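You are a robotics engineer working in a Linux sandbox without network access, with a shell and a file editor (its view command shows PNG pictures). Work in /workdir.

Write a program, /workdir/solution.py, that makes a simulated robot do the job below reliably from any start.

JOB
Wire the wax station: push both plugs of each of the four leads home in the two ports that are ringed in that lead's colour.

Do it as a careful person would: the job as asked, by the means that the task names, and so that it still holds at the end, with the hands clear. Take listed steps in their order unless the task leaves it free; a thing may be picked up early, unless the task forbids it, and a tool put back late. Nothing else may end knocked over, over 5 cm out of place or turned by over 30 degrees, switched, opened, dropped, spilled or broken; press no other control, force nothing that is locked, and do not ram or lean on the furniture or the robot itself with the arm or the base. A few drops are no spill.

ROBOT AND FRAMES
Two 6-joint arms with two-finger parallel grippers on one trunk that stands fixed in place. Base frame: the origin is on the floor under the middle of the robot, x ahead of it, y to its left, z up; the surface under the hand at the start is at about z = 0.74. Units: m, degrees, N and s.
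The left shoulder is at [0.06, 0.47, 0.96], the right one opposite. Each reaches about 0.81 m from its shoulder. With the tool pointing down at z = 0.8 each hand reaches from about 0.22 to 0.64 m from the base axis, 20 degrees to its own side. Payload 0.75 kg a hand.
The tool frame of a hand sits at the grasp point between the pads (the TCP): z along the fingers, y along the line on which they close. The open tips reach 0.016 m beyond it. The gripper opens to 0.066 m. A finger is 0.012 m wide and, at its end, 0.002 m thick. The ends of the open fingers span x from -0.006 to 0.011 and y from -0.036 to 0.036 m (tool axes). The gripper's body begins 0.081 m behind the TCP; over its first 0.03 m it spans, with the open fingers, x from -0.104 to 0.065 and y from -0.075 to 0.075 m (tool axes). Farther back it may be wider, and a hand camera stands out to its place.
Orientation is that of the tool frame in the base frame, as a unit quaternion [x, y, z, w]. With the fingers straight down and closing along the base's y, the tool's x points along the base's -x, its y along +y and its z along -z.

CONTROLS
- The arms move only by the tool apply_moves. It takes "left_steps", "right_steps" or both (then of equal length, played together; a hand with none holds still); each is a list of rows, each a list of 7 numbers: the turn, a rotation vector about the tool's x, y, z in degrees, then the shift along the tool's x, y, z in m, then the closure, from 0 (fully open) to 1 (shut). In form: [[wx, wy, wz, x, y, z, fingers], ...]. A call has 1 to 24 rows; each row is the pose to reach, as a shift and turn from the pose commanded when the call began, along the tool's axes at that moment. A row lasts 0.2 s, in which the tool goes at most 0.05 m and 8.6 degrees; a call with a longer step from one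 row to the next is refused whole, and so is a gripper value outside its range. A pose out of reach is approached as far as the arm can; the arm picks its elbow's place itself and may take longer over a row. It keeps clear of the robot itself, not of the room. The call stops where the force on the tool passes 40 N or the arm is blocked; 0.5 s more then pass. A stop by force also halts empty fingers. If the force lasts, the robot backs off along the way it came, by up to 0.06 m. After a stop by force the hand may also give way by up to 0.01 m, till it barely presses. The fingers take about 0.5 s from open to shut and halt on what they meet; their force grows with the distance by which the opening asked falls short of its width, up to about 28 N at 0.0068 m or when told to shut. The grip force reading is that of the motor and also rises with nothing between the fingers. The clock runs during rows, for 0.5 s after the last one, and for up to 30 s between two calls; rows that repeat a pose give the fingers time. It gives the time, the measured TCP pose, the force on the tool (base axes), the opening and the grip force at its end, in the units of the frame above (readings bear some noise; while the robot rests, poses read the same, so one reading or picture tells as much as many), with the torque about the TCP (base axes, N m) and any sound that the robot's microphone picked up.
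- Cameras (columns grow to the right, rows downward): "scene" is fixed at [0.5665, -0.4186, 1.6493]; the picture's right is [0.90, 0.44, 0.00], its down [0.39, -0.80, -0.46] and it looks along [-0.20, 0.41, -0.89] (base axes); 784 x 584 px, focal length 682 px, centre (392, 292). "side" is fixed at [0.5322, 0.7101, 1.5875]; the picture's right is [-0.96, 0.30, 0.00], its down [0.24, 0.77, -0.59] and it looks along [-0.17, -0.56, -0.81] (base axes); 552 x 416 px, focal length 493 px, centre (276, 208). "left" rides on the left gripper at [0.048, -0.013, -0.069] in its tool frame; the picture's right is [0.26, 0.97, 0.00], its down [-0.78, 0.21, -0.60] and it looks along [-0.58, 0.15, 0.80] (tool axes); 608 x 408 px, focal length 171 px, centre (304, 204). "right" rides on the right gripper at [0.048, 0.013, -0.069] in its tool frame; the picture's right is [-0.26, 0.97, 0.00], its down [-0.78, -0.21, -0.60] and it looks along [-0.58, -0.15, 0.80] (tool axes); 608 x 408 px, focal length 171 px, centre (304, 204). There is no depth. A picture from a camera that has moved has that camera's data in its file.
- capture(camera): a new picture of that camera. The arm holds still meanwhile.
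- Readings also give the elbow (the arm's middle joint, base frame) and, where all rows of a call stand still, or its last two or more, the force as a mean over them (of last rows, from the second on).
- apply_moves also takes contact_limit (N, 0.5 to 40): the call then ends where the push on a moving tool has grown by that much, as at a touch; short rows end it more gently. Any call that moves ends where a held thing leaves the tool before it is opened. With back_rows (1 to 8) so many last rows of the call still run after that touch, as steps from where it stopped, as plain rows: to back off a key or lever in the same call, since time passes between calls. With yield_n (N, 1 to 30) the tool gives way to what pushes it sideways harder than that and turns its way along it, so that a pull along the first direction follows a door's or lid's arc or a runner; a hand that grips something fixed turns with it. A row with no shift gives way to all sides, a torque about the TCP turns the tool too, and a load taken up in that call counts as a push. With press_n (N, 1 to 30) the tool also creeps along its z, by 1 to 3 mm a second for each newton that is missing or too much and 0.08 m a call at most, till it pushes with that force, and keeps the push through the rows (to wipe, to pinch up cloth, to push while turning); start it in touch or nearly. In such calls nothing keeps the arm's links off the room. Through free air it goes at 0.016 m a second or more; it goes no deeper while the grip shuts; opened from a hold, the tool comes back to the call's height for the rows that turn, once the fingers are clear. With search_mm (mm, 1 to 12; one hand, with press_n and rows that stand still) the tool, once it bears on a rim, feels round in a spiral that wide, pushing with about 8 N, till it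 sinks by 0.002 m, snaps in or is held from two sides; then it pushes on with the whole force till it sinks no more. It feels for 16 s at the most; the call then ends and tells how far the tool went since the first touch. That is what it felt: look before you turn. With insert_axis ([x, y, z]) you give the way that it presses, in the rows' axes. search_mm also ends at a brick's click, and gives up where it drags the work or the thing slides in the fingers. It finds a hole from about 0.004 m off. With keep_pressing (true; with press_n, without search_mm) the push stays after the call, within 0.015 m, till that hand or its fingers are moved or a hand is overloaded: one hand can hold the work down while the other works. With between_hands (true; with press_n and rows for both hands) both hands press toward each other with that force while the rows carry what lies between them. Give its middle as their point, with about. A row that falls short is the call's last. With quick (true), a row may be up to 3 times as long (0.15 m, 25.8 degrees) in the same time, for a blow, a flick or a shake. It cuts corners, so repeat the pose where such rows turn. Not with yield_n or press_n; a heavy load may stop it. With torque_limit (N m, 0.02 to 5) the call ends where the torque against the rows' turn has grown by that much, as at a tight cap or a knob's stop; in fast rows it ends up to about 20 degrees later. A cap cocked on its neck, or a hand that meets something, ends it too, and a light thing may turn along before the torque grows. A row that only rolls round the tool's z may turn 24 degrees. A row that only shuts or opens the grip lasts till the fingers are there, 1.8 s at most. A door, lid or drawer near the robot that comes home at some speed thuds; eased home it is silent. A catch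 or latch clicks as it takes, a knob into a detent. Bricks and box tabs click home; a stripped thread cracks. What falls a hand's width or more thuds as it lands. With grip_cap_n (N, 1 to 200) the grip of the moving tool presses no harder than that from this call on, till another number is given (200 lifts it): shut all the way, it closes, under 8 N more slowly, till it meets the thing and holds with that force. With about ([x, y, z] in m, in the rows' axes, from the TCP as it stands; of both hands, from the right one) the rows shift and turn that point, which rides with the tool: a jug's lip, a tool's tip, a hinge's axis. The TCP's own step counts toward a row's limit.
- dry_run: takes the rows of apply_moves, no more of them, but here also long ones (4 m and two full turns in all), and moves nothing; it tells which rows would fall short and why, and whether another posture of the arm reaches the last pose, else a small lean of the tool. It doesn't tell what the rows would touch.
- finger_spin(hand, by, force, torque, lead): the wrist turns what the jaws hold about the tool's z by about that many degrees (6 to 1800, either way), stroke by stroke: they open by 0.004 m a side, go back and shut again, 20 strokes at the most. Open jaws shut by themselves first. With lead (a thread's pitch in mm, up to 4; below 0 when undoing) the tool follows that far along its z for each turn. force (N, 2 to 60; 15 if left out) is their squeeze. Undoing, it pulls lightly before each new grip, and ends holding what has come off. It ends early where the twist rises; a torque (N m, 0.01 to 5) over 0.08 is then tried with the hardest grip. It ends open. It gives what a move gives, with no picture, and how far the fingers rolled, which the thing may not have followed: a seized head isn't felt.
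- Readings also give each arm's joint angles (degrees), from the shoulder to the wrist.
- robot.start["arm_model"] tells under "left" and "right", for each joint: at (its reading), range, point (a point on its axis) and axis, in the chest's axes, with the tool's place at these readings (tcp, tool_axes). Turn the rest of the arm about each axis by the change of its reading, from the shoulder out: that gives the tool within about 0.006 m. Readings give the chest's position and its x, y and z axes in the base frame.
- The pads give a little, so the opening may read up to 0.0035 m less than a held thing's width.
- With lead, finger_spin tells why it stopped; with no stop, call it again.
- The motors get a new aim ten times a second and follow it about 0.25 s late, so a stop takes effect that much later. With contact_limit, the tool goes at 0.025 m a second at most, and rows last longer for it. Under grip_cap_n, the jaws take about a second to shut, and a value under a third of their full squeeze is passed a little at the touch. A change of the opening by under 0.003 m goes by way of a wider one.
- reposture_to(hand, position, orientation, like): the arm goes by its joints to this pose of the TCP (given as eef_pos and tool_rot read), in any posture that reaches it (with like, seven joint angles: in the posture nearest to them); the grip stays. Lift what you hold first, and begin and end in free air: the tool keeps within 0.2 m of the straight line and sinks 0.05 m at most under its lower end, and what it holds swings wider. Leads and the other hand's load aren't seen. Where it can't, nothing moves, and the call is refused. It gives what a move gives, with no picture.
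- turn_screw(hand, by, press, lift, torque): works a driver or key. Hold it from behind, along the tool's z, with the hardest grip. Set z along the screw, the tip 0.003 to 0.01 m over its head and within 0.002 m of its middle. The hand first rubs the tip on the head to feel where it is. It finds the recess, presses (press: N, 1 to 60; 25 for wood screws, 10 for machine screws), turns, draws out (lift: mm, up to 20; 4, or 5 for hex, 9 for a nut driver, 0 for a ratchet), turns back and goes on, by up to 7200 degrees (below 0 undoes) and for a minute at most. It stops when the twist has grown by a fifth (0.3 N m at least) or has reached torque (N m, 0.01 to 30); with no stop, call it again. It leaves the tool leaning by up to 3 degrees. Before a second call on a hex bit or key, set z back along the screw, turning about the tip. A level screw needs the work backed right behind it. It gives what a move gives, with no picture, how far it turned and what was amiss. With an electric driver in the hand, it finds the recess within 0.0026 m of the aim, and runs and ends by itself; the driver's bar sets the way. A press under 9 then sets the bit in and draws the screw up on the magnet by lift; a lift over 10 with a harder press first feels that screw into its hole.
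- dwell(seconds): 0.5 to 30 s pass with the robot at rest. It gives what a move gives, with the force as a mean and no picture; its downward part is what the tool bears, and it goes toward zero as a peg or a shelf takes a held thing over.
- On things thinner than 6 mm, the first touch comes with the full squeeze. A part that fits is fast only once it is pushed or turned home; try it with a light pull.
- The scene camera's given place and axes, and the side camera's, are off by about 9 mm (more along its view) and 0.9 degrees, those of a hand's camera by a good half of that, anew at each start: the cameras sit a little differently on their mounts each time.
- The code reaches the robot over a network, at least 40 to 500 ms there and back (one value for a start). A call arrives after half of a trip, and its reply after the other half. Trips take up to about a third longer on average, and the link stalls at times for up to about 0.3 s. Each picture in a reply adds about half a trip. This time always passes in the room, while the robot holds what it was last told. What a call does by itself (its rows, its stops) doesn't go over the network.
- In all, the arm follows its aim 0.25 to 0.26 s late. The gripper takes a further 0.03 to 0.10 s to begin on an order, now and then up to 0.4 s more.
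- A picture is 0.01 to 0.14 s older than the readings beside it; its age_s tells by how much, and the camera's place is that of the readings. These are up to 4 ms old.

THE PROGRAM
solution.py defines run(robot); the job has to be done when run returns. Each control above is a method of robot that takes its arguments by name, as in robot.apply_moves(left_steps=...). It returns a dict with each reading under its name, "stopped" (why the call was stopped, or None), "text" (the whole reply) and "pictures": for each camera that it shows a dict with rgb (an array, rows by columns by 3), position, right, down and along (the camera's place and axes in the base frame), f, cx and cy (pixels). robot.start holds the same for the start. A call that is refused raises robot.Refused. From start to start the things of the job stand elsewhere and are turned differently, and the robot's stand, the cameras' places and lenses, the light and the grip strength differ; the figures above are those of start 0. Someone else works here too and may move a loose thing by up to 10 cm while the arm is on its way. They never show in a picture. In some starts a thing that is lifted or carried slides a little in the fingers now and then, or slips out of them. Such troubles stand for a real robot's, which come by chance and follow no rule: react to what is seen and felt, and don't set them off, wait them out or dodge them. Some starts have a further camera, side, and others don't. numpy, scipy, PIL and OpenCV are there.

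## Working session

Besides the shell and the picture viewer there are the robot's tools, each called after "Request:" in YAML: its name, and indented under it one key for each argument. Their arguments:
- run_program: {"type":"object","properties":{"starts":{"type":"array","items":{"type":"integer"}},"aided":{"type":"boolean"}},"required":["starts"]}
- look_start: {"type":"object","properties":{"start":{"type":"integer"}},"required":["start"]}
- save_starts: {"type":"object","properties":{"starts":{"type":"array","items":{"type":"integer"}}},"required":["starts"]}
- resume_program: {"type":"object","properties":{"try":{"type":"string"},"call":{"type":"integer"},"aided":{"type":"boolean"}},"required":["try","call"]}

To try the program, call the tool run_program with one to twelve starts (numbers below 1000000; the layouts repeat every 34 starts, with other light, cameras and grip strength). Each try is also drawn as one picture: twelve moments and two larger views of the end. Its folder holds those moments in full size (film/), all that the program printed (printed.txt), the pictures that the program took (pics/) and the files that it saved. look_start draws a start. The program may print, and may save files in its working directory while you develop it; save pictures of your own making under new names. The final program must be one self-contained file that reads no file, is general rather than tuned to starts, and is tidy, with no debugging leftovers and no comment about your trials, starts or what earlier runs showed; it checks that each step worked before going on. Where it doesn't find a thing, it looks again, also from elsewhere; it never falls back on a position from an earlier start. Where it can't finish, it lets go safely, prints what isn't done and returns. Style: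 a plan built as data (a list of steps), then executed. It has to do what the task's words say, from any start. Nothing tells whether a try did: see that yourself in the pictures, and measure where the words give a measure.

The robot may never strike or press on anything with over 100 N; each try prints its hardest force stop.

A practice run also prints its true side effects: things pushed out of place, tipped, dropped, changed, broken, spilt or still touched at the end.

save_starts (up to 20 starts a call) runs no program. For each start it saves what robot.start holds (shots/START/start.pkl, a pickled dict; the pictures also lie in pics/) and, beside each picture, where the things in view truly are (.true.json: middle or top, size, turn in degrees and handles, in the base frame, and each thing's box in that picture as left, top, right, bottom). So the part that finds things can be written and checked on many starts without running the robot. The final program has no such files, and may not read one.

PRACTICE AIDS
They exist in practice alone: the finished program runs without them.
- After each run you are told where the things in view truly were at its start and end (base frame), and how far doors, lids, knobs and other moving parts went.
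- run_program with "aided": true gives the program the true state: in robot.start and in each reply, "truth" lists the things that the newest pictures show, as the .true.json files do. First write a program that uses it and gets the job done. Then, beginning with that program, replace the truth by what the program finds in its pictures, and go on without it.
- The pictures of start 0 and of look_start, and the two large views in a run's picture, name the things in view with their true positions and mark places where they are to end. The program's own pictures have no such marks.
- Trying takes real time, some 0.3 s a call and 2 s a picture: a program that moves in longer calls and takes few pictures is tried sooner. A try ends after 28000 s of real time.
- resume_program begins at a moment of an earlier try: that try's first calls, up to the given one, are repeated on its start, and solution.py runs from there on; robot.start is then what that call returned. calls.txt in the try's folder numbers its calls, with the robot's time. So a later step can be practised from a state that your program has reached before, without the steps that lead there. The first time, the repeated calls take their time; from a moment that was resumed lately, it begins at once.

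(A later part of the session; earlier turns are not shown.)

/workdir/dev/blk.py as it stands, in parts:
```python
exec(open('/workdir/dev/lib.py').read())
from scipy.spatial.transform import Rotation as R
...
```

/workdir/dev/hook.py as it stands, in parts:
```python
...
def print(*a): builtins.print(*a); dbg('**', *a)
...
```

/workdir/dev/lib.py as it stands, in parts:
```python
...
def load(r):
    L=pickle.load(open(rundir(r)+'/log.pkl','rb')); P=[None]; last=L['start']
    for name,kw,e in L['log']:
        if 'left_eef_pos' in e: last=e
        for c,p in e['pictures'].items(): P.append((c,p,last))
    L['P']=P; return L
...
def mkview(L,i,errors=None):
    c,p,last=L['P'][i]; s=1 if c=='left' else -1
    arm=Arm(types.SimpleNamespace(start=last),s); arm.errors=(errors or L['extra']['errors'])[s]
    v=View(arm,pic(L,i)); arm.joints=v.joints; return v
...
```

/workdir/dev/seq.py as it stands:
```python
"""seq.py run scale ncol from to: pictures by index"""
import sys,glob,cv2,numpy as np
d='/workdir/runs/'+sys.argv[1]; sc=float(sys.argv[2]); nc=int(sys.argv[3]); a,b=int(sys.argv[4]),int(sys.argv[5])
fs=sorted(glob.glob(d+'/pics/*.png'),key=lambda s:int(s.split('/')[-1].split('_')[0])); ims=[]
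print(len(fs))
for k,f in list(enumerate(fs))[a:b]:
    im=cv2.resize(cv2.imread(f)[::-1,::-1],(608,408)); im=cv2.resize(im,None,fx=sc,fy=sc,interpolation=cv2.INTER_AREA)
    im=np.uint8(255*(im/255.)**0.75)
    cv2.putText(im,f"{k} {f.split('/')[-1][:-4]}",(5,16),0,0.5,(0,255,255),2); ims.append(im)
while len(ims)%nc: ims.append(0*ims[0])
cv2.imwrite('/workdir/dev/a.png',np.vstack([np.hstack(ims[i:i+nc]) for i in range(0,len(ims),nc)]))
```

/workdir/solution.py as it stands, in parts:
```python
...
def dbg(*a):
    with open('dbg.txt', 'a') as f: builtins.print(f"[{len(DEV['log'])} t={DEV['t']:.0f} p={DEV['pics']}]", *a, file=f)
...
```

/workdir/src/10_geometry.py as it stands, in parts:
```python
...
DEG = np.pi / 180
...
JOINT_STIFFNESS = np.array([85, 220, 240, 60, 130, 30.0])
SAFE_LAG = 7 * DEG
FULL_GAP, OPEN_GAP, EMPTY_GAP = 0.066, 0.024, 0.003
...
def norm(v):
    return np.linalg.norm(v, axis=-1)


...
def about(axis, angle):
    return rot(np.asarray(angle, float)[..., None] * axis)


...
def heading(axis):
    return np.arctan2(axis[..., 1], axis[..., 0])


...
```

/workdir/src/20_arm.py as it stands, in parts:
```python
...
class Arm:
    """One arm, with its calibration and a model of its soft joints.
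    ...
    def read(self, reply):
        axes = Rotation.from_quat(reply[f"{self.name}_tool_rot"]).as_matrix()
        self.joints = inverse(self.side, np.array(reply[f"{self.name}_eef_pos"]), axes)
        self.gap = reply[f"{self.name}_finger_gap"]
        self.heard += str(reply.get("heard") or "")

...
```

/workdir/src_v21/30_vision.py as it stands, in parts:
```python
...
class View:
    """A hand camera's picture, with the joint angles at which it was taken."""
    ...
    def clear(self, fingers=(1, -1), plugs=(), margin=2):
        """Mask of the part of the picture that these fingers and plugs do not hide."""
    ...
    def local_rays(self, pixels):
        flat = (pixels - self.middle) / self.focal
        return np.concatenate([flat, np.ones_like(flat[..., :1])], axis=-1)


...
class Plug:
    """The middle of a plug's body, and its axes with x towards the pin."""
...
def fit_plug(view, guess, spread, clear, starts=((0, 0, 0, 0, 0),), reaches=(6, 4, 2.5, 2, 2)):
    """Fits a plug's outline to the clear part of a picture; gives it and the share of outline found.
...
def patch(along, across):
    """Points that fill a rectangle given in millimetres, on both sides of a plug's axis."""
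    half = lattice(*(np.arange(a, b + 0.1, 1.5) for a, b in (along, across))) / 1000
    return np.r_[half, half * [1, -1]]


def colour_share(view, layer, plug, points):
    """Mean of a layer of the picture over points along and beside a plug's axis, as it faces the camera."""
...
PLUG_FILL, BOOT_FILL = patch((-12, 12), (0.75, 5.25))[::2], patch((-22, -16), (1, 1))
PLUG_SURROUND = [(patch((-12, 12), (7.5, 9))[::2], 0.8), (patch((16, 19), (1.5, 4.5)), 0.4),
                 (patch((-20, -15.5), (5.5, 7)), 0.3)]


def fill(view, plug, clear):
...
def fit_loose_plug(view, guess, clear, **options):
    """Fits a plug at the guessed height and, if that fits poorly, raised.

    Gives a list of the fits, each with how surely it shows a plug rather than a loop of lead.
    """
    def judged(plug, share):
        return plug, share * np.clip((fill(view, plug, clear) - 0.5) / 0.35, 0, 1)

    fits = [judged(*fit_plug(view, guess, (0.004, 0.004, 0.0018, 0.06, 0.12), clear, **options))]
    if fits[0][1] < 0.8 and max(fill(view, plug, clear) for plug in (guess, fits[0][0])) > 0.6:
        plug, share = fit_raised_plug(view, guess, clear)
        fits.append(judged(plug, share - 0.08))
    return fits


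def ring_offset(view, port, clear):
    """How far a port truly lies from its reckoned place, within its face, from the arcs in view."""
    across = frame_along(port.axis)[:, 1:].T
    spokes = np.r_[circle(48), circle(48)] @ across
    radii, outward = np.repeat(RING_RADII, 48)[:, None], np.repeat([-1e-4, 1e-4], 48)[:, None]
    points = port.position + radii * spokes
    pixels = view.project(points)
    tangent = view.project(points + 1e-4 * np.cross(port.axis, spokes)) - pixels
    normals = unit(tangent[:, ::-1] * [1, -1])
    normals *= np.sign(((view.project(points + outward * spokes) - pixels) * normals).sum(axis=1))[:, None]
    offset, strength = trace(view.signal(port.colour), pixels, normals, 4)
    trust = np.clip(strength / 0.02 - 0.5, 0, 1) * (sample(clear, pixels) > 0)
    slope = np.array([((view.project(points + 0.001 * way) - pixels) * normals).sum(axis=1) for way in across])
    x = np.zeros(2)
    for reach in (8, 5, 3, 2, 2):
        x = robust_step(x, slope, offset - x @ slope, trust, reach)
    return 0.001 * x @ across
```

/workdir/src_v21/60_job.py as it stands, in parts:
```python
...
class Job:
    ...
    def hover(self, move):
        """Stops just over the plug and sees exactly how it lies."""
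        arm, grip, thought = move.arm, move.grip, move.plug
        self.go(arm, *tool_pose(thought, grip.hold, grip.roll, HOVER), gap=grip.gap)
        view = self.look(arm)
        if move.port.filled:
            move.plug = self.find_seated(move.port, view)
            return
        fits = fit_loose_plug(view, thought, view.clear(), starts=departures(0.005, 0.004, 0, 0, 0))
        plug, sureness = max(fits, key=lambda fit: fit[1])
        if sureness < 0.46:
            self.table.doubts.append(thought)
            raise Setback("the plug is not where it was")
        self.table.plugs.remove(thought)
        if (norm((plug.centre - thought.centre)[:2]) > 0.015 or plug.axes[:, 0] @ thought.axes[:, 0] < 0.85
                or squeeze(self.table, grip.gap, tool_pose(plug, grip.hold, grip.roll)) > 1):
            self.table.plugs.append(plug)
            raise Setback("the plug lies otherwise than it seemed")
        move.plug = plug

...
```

```bash
cd /workdir && cat src/*.py > solution.py; grep "SWEEP\|STOP\|feed\|HEARD" runs/023_start147/dbg.txt | awk '/SWEEP/{s=1} !(s&&/feed/)' | cut -c1-110
```

```text
[13 t=244 p=3]   feed 0.0 [-17.7  -0.8  -2.5] F [-5.3, -7.1, 1.5]
[14 t=245 p=3]   feed 0.0 [-15.8  -0.3  -1.1] F [-6.8, -6.0, 2.1]
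[15 t=247 p=3]   feed 0.0 [-12.8   0.7  -0.4] F [-7.0, -5.8, 1.3]
[16 t=248 p=3]   feed 0.0 [-10.7   0.5  -0.9] F [-6.7, -4.3, 1.8]
[17 t=250 p=3]   feed 4.0 [-10.2   0.6  -0.8] F [-1.9, 3.2, -1.3]
[18 t=251 p=3]   feed 8.0 [-8.2  0.9 -1.1] F [-2.2, 5.8, -3.1]
[19 t=253 p=3]   feed 12.0 [-8.2  1.1 -0.8] F [-13.2, -1.3, -3.8]
[20 t=254 p=3]   feed 16.0 [-6.3  0.9 -0.6] F [-10.8, 2.7, -5.3]
[21 t=256 p=3]   feed 20.0 [-5.2  0.9  1.2] F [-19.2, -1.9, -4.0]
[22 t=258 p=3] HEARD snap
[22 t=258 p=3]   feed 24.0 [-1.2  1.3  2.3] F [-18.1, 1.0, -3.7]
[23 t=260 p=3]   feed 24.0 [-1.   1.7  2.2] F [-25.3, -2.9, -0.2]
[25 t=263 p=3]   feed 24.063846417437205 [-1.1  1.8  2.1] F [-23.3, -3.0, -1.0]
[26 t=265 p=3] SWEEP 7.00 relax moved [-0.1 -1.9  0.7] end lag 7.06
[28 t=268 p=3] SWEEP 7.02 relax moved [-0.1 -1.4  0.5] end lag 7.06
[30 t=272 p=3] SWEEP 7.04 relax moved [-0.4 -1.5  0.4] end lag 7.03
[32 t=276 p=3] SWEEP 7.06 relax moved [-0.2 -1.8  0.8] end lag 7.06
[34 t=279 p=3] SWEEP 7.08 relax moved [-0.1 -1.9  0.4] end lag 7.10
[36 t=283 p=3] SWEEP 7.10 relax moved [-0.5 -1.4  0.7] end lag 7.23
[38 t=286 p=3] SWEEP 7.12 relax moved [-0.5 -1.2  0.6] end lag 7.04
[40 t=290 p=3] SWEEP 7.14 relax moved [ 0.  -1.2  0.5] end lag 7.04
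[42 t=293 p=3] SWEEP 7.16 relax moved [-0.4 -1.5  0.3] end lag 7.17
[44 t=297 p=3] SWEEP 7.18 relax moved [-0.2 -1.4  0.8] end lag 7.06
[46 t=300 p=3] SWEEP 7.20 relax moved [-0.2 -1.5  0.6] end lag 7.05
[48 t=304 p=3] SWEEP 7.22 relax moved [-0.5 -1.6  0.6] end lag 7.12
[50 t=308 p=3] SWEEP 7.24 relax moved [-0.5 -1.7  0.6] end lag 7.09
[52 t=311 p=3] SWEEP 7.26 relax moved [-0.2 -1.4  0.6] end lag 7.04
[54 t=315 p=3] SWEEP 7.28 relax moved [-0.2 -1.3  0.6] end lag 7.15
[56 t=318 p=3] SWEEP 7.30 relax moved [-0.3 -1.8  0.8] end lag 7.06
[58 t=322 p=3] SWEEP 7.32 relax moved [-0.1 -1.6  0.6] end lag 7.06
[60 t=325 p=3] SWEEP 7.34 relax moved [-0.2 -1.4  0.6] end lag 7.20
[62 t=329 p=3] SWEEP 7.36 relax moved [-0.5 -1.3  0.8] end lag 7.05
[64 t=332 p=3] SWEEP 7.38 relax moved [-0.4 -1.4  0.6] end lag 7.09
[66 t=336 p=3] SWEEP 7.40 relax moved [-0.4 -1.4  0.9] end lag 7.13
[68 t=340 p=3] SWEEP 7.42 relax moved [-0.3 -1.5  0.9] end lag 7.03
[70 t=343 p=3] SWEEP 7.44 relax moved [-0.4 -1.6  0.6] end lag 7.12
[72 t=347 p=3] SWEEP 7.46 relax moved [-0.2 -1.3  0.6] end lag 7.08
[74 t=350 p=3] SWEEP 7.48 relax moved [-0.3 -1.3  0.8] end lag 7.11
[75 t=352 p=3] STOP stopped in row 6 (right hand): the arm was blocked; the commanded pose
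[76 t=353 p=3] SWEEP 7.50 relax moved [ 0.1  0.1 -0.1] end lag 0.00
[77 t=355 p=3] STOP stopped in row 6 (right hand): the arm was blocked; the commanded pose
[78 t=357 p=3] SWEEP 7.52 relax moved [0. 0. 0.] end lag 0.00
[79 t=358 p=3] STOP stopped in row 6 (right hand): the arm was blocked; the commanded pose
[80 t=360 p=3] SWEEP 7.54 relax moved [0. 0. 0.] end lag 0.00
[81 t=362 p=3] STOP stopped in row 6 (right hand): the arm was blocked; the commanded pose
[82 t=363 p=3] SWEEP 7.56 relax moved [-0.   0.  -0.1] end lag 0.00
[83 t=365 p=3] STOP stopped in row 5 (right hand): the arm was blocked; the commanded pose
[84 t=366 p=3] SWEEP 7.58 relax moved [ 0. -0.  0.] end lag 0.00
[85 t=368 p=3] STOP stopped in row 6 (right hand): the arm was blocked; the commanded pose
[86 t=369 p=3] SWEEP 7.60 relax moved [0. 0. 0.] end lag 0.00
[87 t=371 p=3] STOP stopped in row 5 (right hand): the arm was blocked; the commanded pose
[88 t=372 p=3] SWEEP 7.62 relax moved [0. 0. 0.] end lag 0.00
[89 t=374 p=3] STOP stopped in row 5 (right hand): the arm was blocked; the commanded pose
[90 t=375 p=3] SWEEP 7.64 relax moved [-0.  -0.1  0. ] end lag 0.00
[91 t=377 p=3] STOP stopped in row 5 (right hand): the arm was blocked; the commanded pose
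[92 t=378 p=3] SWEEP 7.66 relax moved [-0.   0.  -0.1] end lag 0.00
[93 t=380 p=3] STOP stopped in row 6 (right hand): the arm was blocked; the commanded pose
[94 t=382 p=3] SWEEP 7.68 relax moved [-0.   0.1 -0.1] end lag 0.00
[95 t=383 p=3] STOP stopped in row 5 (right hand): the arm was blocked; the commanded pose
[96 t=385 p=3] SWEEP 7.70 relax moved [-0.   0.  -0.1] end lag 0.00
[97 t=386 p=3] STOP stopped in row 6 (right hand): the arm was blocked; the commanded pose
[98 t=388 p=3] SWEEP 7.72 relax moved [ 0. -0.  0.] end lag 0.00
[99 t=390 p=3] STOP stopped in row 6 (right hand): the arm was blocked; the commanded pose
[100 t=391 p=3] SWEEP 7.74 relax moved [ 0.  0. -0.] end lag 0.00
[101 t=393 p=3] STOP stopped in row 5 (right hand): the arm was blocked; the commanded pose
[102 t=394 p=3] SWEEP 7.76 relax moved [0. 0. 0.] end lag 0.00
[103 t=396 p=3] STOP stopped in row 5 (right hand): the arm was blocked; the commanded pose
[104 t=397 p=3] SWEEP 7.78 relax moved [0. 0. 0.] end lag 0.00
[105 t=399 p=3] STOP stopped in row 5 (right hand): the arm was blocked; the commanded pose
[106 t=400 p=3] SWEEP 7.80 relax moved [ 0.1 -0.   0. ] end lag 0.00
[107 t=402 p=3] STOP stopped in row 5 (right hand): the arm was blocked; the commanded pose
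[108 t=403 p=3] SWEEP 7.82 relax moved [ 0. -0.  0.] end lag 0.00
[109 t=405 p=3] STOP stopped in row 5 (right hand): the arm was blocked; the commanded pose
[110 t=406 p=3] SWEEP 7.84 relax moved [0. 0. 0.] end lag 0.00
[111 t=408 p=3] STOP stopped in row 5 (right hand): the arm was blocked; the commanded pose
[112 t=410 p=3] SWEEP 7.86 relax moved [0. 0. 0.] end lag 0.00
[113 t=411 p=3] STOP stopped in row 5 (right hand): the arm was blocked; the commanded pose
[114 t=413 p=3] SWEEP 7.88 relax moved [-0.   0.1 -0. ] end lag 0.00
[115 t=414 p=3] STOP stopped in row 5 (right hand): the arm was blocked; the commanded pose
[116 t=416 p=3] SWEEP 7.90 relax moved [0. 0. 0.] end lag 0.00
[117 t=418 p=3] STOP stopped in row 6 (right hand): the arm was blocked; the commanded pose
[118 t=419 p=3] SWEEP 8.50 relax moved [ 0.1 -0.   0. ] end lag 0.00
[119 t=421 p=3] STOP stopped in row 6 (right hand): the arm was blocked; the commanded pose
[120 t=422 p=3] SWEEP 9.50 relax moved [-0.  0. -0.] end lag 0.00
[121 t=424 p=3] STOP stopped in row 6 (right hand): the arm was blocked; the commanded pose
[122 t=425 p=3] SWEEP 11.00 relax moved [ 0.  -0.   0.1] end lag 0.00
```

```bash
cd /workdir && sed -i 's/^SAFE_LAG = 7 \* DEG/SAFE_LAG = 6.8 * DEG/' src/10_geometry.py && cat src/*.py > solution.py && python3 dev/seq.py 021_start220 0.8 3 16 28; awk '$1>=34 && $1<=85' runs/021_start220/calls.txt | tr '\n' ';'
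```

```text
134
34 97.4 s apply_moves;35 98.0 s capture;36 106.5 s apply_moves;37 107.0 s capture;38 110.2 s apply_moves;39 112.8 s apply_moves;40 114.6 s apply_moves;41 116.4 s apply_moves;42 118.6 s apply_moves;43 132.7 s apply_moves;44 138.3 s apply_moves;45 138.8 s capture;46 142.1 s apply_moves;47 144.6 s apply_moves;48 146.1 s apply_moves;49 147.6 s apply_moves;50 149.1 s apply_moves;51 150.6 s apply_moves;52 153.1 s apply_moves;53 155.7 s apply_moves;54 158.2 s apply_moves;55 159.7 s apply_moves;56 161.3 s apply_moves;57 162.8 s apply_moves;58 164.3 s apply_moves;59 166.9 s apply_moves;60 169.5 s apply_moves;61 171.1 s apply_moves;62 172.6 s apply_moves;63 174.1 s apply_moves;64 175.6 s apply_moves;65 177.3 s apply_moves;66 179.0 s apply_moves;67 180.5 s apply_moves;68 182.0 s apply_moves;69 183.6 s apply_moves;70 185.1 s apply_moves;71 186.6 s apply_moves;72 188.1 s apply_moves;73 189.6 s apply_moves;74 191.1 s apply_moves;75 192.9 s apply_moves;76 195.0 s apply_moves;77 195.4 s capture;78 199.2 s apply_moves;79 199.6 s capture;80 204.4 s apply_moves;81 204.7 s capture;82 212.5 s apply_moves;83 213.0 s capture;84 217.5 s apply_moves;85 217.9 s capture;
```

View /workdir/dev/a.png

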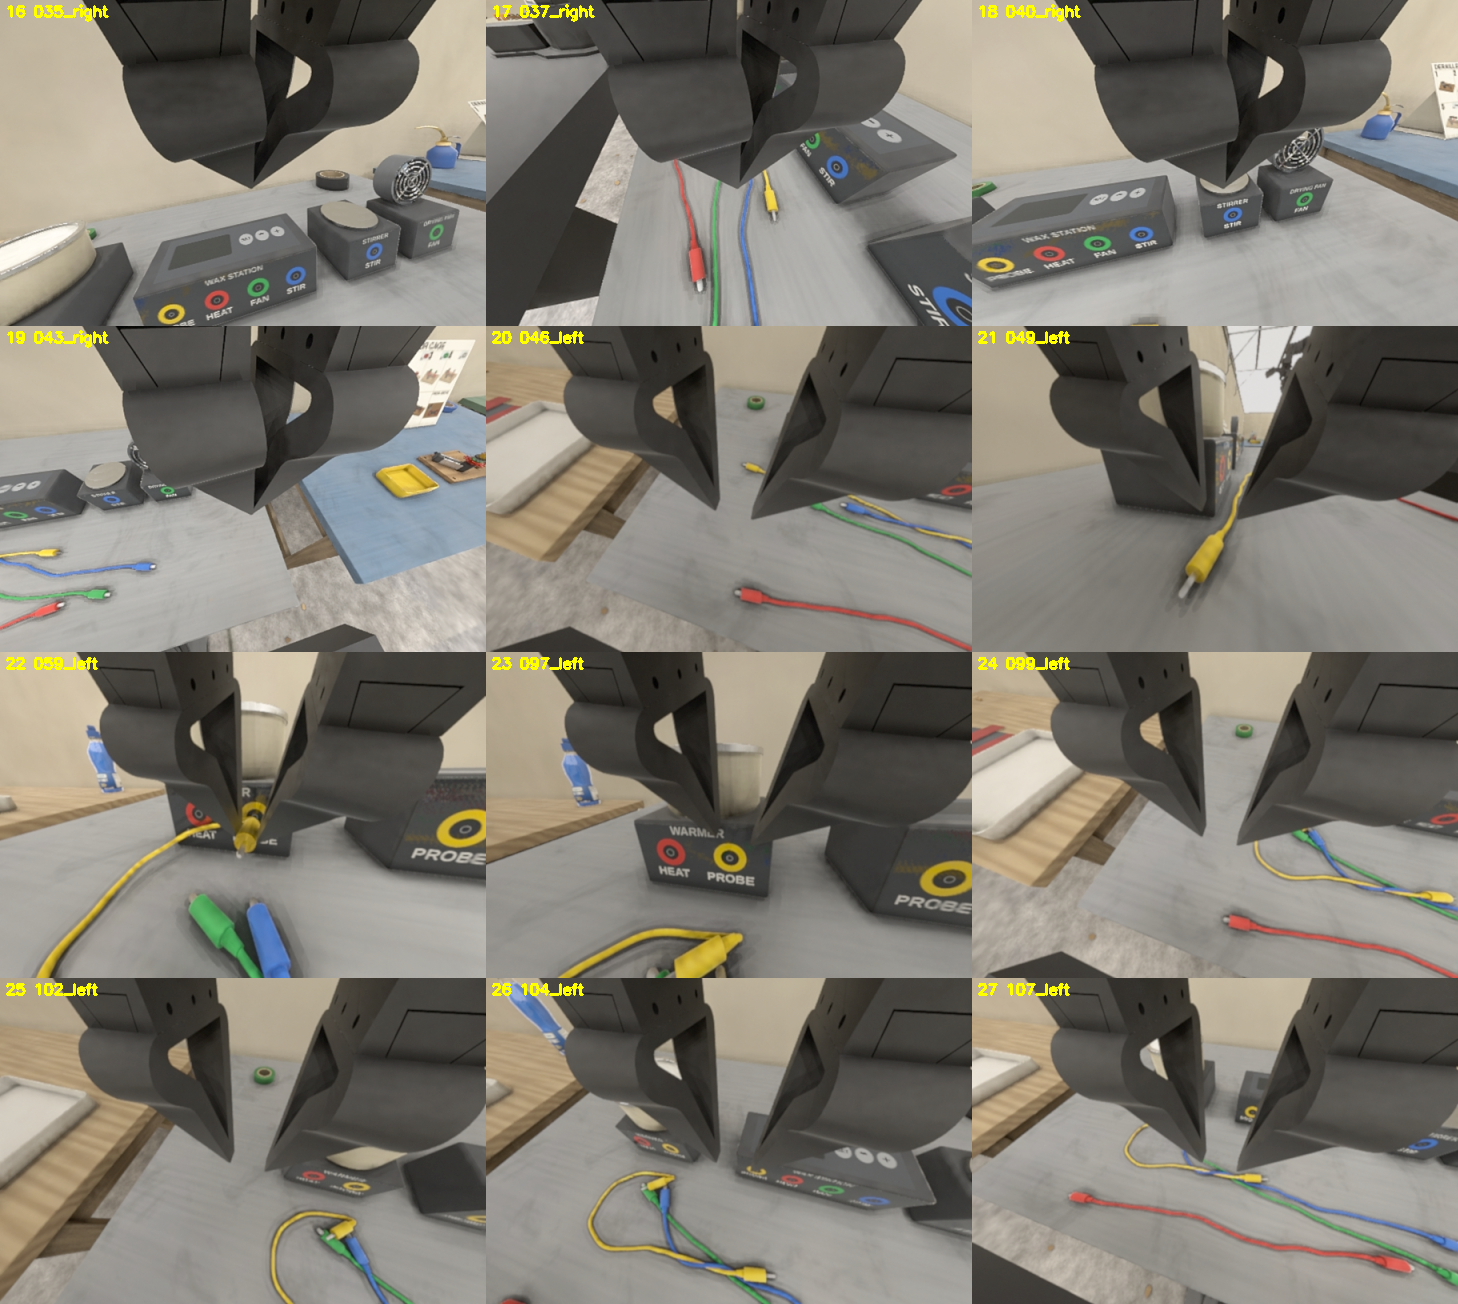

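```bash
cd /workdir && cat dev/lib.py; ls dev; sed -n 1,40p dev/cov2.py
```

```text
import sys,glob,pickle,types,os
import numpy as np, cv2
np.set_printoptions(precision=4,suppress=True,linewidth=200)
exec(''.join(open(f).read() for f in sorted(glob.glob('/workdir/src/*.py'))))
def rundir(r): return sorted(glob.glob(f'/workdir/runs/{r}*'))[0]
def load(r):
    L=pickle.load(open(rundir(r)+'/log.pkl','rb')); P=[None]; last=L['start']
    for name,kw,e in L['log']:
        if 'left_eef_pos' in e: last=e
        for c,p in e['pictures'].items(): P.append((c,p,last))
    L['P']=P; return L
def pic(L,i):
    c,p,last=L['P'][i]; return dict(p,rgb=cv2.imdecode(p['rgb'],1))
def mkview(L,i,errors=None):
    c,p,last=L['P'][i]; s=1 if c=='left' else -1
    arm=Arm(types.SimpleNamespace(start=last),s); arm.errors=(errors or L['extra']['errors'])[s]
    v=View(arm,pic(L,i)); arm.joints=v.joints; return v
def sheet(ims,nc,out='/workdir/dev/a.png'):
    ims=list(ims)
    while len(ims)%nc: ims.append(ims[0]*0)
    cv2.imwrite(out,np.vstack([np.hstack(ims[i:i+nc]) for i in range(0,len(ims),nc)]))
def track(L):
    """commanded and measured joints after each move"""
    st=L['start']; cmd={}; out=[]
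    def meas(e,h): return np.array(e[h+'_eef_pos']),Rotation.from_quat(e[h+'_tool_rot']).as_matrix()
    for h in ('left','right'): cmd[h]=meas(st,h)
    for i,(name,kw,e) in enumerate(L['log'],1):
        for h,s in (('left',1),('right',-1)):
            if name=='apply_moves' and h+'_steps' in kw:
                r=np.array(kw[h+'_steps'][-1]); p,R=cmd[h]; cmd[h]=(p+R@r[3:6],R@rot(r[:3]*DEG))
                out.append(dict(i=i,s=s,aim=inverse(s,*cmd[h]),q=inverse(s,*meas(e,h)),F=np.array(e[h+'_force']),T=np.array(e[h+'_torque']),n=len(kw[h+'_steps'])))
    return out
def jac(s,q):
    p,R=forward(s,q); P,Rs=forward(s,q+1e-6*np.eye(6)); return np.r_[(P-p).T,Rotation.from_matrix(Rs@R.T).as_rotvec().T]/1e-6
def overlay(v,c,F,half=45,sc=4,label='',draw=True):
    m=np.round(v.project(c)).astype(int); im=(v.rgb[:,:,::-1]*255).astype(np.uint8); im=cv2.copyMakeBorder(im,half,half,half,half,0)
    m=np.clip(m,0,[607,407]); im=cv2.resize(im[m[1]:m[1]+2*half,m[0]:m[0]+2*half],None,fx=sc,fy=sc,interpolation=cv2.INTER_CUBIC)
    for S in (PLUG_BODY,PLUG_BOOT) if draw else ():
        uv=v.project(c+S@F.T); h=cv2.convexHull(np.float32((uv-m+half+0.5)*sc-0.5))
        cv2.polylines(im,[np.int32(h*16)],True,(255,0,255),1,cv2.LINE_AA,4)
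    im=im[::-1,::-1].copy(); cv2.putText(im,label,(5,20),0,0.6,(0,255,255),2); return im
V_005_start0.pkl
V_005_start12.pkl
V_xc.pkl
V_xj.pkl
V_xm.pkl
a.png
b.png
ba.py
ba2.py
base.py
blk.py
br.py
c1.py
cal_005_start0.pkl
cal_005_start12.pkl
cal_xc.pkl
cal_xj.pkl
cal_xm.pkl
cmd.py
cmd2.py
cov.py
cov2.py
design.py
ends.py
exp1.py
exp2.py
exp3.py
exp4.py
fd.py
fills.py
g1.py
g2.py
g3.py
g4.py
grid.py
hook.py
ins.py
k1.py
k2.py
k3.py
k4.py
k5.py
last8.py
lg.py
lib.py
m1.png
m2.png
m3.png
mk.sh
mock.py
mont.py
nw.py
pr.py
resume.py
seq.py
solution_011.py
sweep.py
t1.py
t2.py
t3.py
t4.py
t5.py
t6.py
top.py
tow.py
u1.py
v1.py
v2.py
v3.py
vis.py
"""cov2.py batch...: foreign colour on the plug in the hover pictures"""
exec(open('/workdir/dev/cov.py').read().split("if __name__")[0])
ims=[]
for b in sys.argv[1:]:
    for d in sorted(glob.glob(f'/workdir/runs/{b}_*')):
        L=load(d.split('/')[-1]) if len(glob.glob(d+'*'))>=1 else None
        txt=open(d+'/dbg.txt').read().split('\n')
        for l in txt:
            m=re.match(r'\[(\d+) t=\d+ p=(\d+)\] MOVE cost (\S+) (\w)\[(\d+), (-?\d+), (\d+)\].*seat (\S+) tail (.*) crowd (\S+)',l)
            if not m or int(m[7])>775: continue
            i=int(m[2])+1; side,err=L['views'][i]; v=mkview(L,i,{side:err})
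            f=[f for f in L['fits'] if f['pic']==i]
            if not f: continue
            f=max(f,key=lambda f:f['share']); p=Plug(f['colour'],*f['fit'])
            other=np.float32(np.max([k for c,k in v.masks.items() if c!=p.colour],axis=0))
            a=colour_share(v,other,p,PLUG_FILL); 
            if a>0.01:
                print(d.split('/')[-1],'p',i,m[4],'cost',m[3],'seat',m[8],'crowd',m[10],'foreign %.2f'%a,'tail',m[9])
                im=(v.rgb*255).astype(np.uint8)[::-1,::-1,::-1][130:330,204:404]; im=cv2.resize(im,None,fx=1.3,fy=1.3,interpolation=cv2.INTER_CUBIC)
                cv2.putText(im,f"{d.split('/')[-1][1:].replace('_start',' ')} p{i} {a:.2f} {m[8]}",(3,15),0,0.55,(0,255,255),2); ims.append(im)
sheet(ims,6)
```

```bash
cd /workdir && cat > dev/rev.py <<'E'
"""rev.py batch...: forward against reversed fit in the hover pictures"""
exec(open('/workdir/dev/lib.py').read())
import re,time
out=[]
for b in sys.argv[2:]:
    for d in sorted(glob.glob(f'/workdir/runs/{b}_*')):
        L=load(d.split('/')[-1])
        for l in open(d+'/dbg.txt'):
            m=re.match(r'\[(\d+) t=\d+ p=(\d+)\] MOVE cost (\S+) (\w)\[(\d+), (-?\d+), (\d+)\]',l)
            if not m or int(m[7])>775: continue
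            i=int(m[2])+1
            if i not in L['views']: continue
            side,err=L['views'][i]; v=mkview(L,i,{side:err})
            f=[f for f in L['fits'] if f['pic']==i]
            if not f: continue
            f=max(f,key=lambda f:f['share']); p=Plug(f['colour'],*f['fit']); c=v.clear()
            q=replace(p,axes=p.axes@about(Z,np.pi))
            sp=(0.004,0.004,0.0018,0.06,0.12)
            a=fit_plug(v,p,sp,c,reaches=(3,2,2))[1]; r=fit_plug(v,q,sp,c,reaches=(3,2,2))[1]
            own=np.float32(v.masks[p.colour])
            ba,br=(colour_share(v,own,x,BOOT_FILL) for x in (p,q))
            out.append((d.split('/')[-1],i,p.colour,f['share'],a,r,ba,br))
pickle.dump(out,open(sys.argv[1],'wb'))
E
(python3 dev/rev.py /tmp/r1.pkl 016 017 & python3 dev/rev.py /tmp/r2.pkl 018 020; wait); python3 - <<'E'
import pickle,numpy as np
o=pickle.load(open('/tmp/r1.pkl','rb'))+pickle.load(open('/tmp/r2.pkl','rb'))
A=np.array([x[3:] for x in o]); print(len(o))
d=A[:,1]-A[:,2]; e=A[:,3]-A[:,4]
print('share diff pct',np.percentile(d,[0,1,2,5,25,50,75]).round(2)); print('boot diff pct',np.percentile(e,[0,1,2,5,25,50,75]).round(2))
for x,dd,ee in zip(o,d,e):
    if dd<0.06 or ee<0.4: print(x[:3],np.round(x[3:],2))
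E
```

```text
442
share diff pct [-0.2   0.03  0.07  0.1   0.12  0.13  0.14]
boot diff pct [-1.   -0.06  0.    0.58  0.81  0.87  0.93]
('016_start16', 39, 'blue') [0.99 0.99 0.88 0.79 0.53]
('016_start17', 33, 'red') [0.96 0.96 0.84 0.3  0.1 ]
('016_start17', 41, 'green') [0.61 0.62 0.47 0.05 0.3 ]
('016_start21', 37, 'green') [0.86 0.86 0.76 0.37 0.12]
('016_start21', 49, 'red') [0.98 0.98 0.84 0.85 0.59]
('016_start21', 61, 'red') [0.87 0.86 0.8  0.9  0.58]
('016_start28', 42, 'blue') [0.81 0.8  0.78 0.98 0.07]
('017_start20', 32, 'red') [0.81 0.81 0.64 0.25 0.37]
('017_start21', 21, 'yellow') [0.83 0.82 0.74 0.21 0.14]
('018_start102', 39, 'green') [0.84 0.83 0.82 0.61 0.  ]
('018_start24', 57, 'yellow') [0.97 0.97 0.83 0.97 0.98]
('018_start30', 100, 'red') [0.51 0.53 0.73 0.   1.  ]
('018_start30', 103, 'red') [0.25 0.26 0.19 0.   0.04]
('018_start30', 105, 'red') [0.86 0.87 0.87 1.   1.  ]
('018_start30', 106, 'red') [0.87 0.87 0.87 1.   1.  ]
('018_start32', 20, 'blue') [0.86 0.87 0.84 1.   0.  ]
('020_start151', 48, 'red') [0.84 0.84 0.75 0.   0.  ]
('020_start158', 29, 'green') [0.92 0.92 0.78 0.06 0.12]
('020_start158', 54, 'yellow') [0.58 0.58 0.45 0.18 0.33]
('020_start166', 33, 'blue') [0.97 0.97 0.86 0.43 0.2 ]
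```

```bash
cd /workdir && python3 - <<'E'
p='src/30_vision.py'; s=open(p).read()
s=s.replace("""                 (patch((-20, -15.5), (5.5, 7)), 0.3)]
""","""                 (patch((-20, -15.5), (5.5, 7)), 0.3)]
LYING_SPREAD = (0.004, 0.004, 0.0018, 0.06, 0.12)
""")
s=s.replace("fit_plug(view, guess, (0.004, 0.004, 0.0018, 0.06, 0.12), clear, **options)","fit_plug(view, guess, LYING_SPREAD, clear, **options)")
s=s.replace('''def ring_offset(''','''def right_way_round(view, plug, clear):
    """The plug as it is, or end for end if its boot fits clearly better so."""
    (_, share), (turned, turned_share) = (
        fit_plug(view, replace(plug, axes=plug.axes @ about(Z, turn)), LYING_SPREAD, clear, reaches=(3, 2, 2))
        for turn in (0, np.pi))
    return turned if turned_share > share + 0.05 else plug


def ring_offset(''')
open(p,'w').write(s)
p='src/60_job.py'; s=open(p).read()
s=s.replace("""        self.table.plugs.remove(thought)
        if (norm(""","""        self.table.plugs.remove(thought)
        plug = right_way_round(view, plug, view.clear())
        if (norm(""")
open(p,'w').write(s)
E
diff -r src_v21 src | grep -c '^[<>]'; dev/mk.sh && python3 - <<'E'
# the reversed yellow plug of 021_start220, picture 049, without calibration
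exec(open('/workdir/dev/lib.py').read())
import json
j=json.load(open('/workdir/runs/021_start220/pics/049_left.json')); rgb=cv2.imread('/workdir/runs/021_start220/pics/049_left.png')[:,:,::-1]
print({k:j[k] for k in j})
arm=Arm(types.SimpleNamespace(start=pickle.load(open('/workdir/runs/020_start147/log.pkl','rb'))['start']),1); arm.gap=0.024
v=View(arm,dict(j,rgb=rgb)); arm.joints=v.joints
ray=v.axes@v.local_rays(np.array([608-(1205-972)/0.8,408-(557-326)/0.8])); c=v.position+ray*(0.7464-v.position[2])/ray[2]; print(c)
for h in (79,79+180):
    g=Plug('yellow',c,about(Z,h*DEG)); p,s=max(fit_loose_plug(v,g,v.clear()),key=lambda f:f[1]); q=right_way_round(v,p,v.clear())
    print(h,round(s,2),heading(p.axes[:,0])/DEG,'->',heading(q.axes[:,0])/DEG)
E
```

```text
26
{'position': [0.4819, 0.4968, 0.8214], 'right': [0.9869, 0.161, -0.0026], 'down': [0.0636, -0.3746, 0.925], 'along': [0.148, -0.9131, -0.3799], 'f': 171.2, 'cx': 304.0, 'cy': 204.0, 'age_s': 0.037}
[0.4992 0.4325 0.7464]
79 0.94 74.67740428732685 -> 74.67740428732685
259 0.81 -105.49746920775485 -> 74.78182083687223
```

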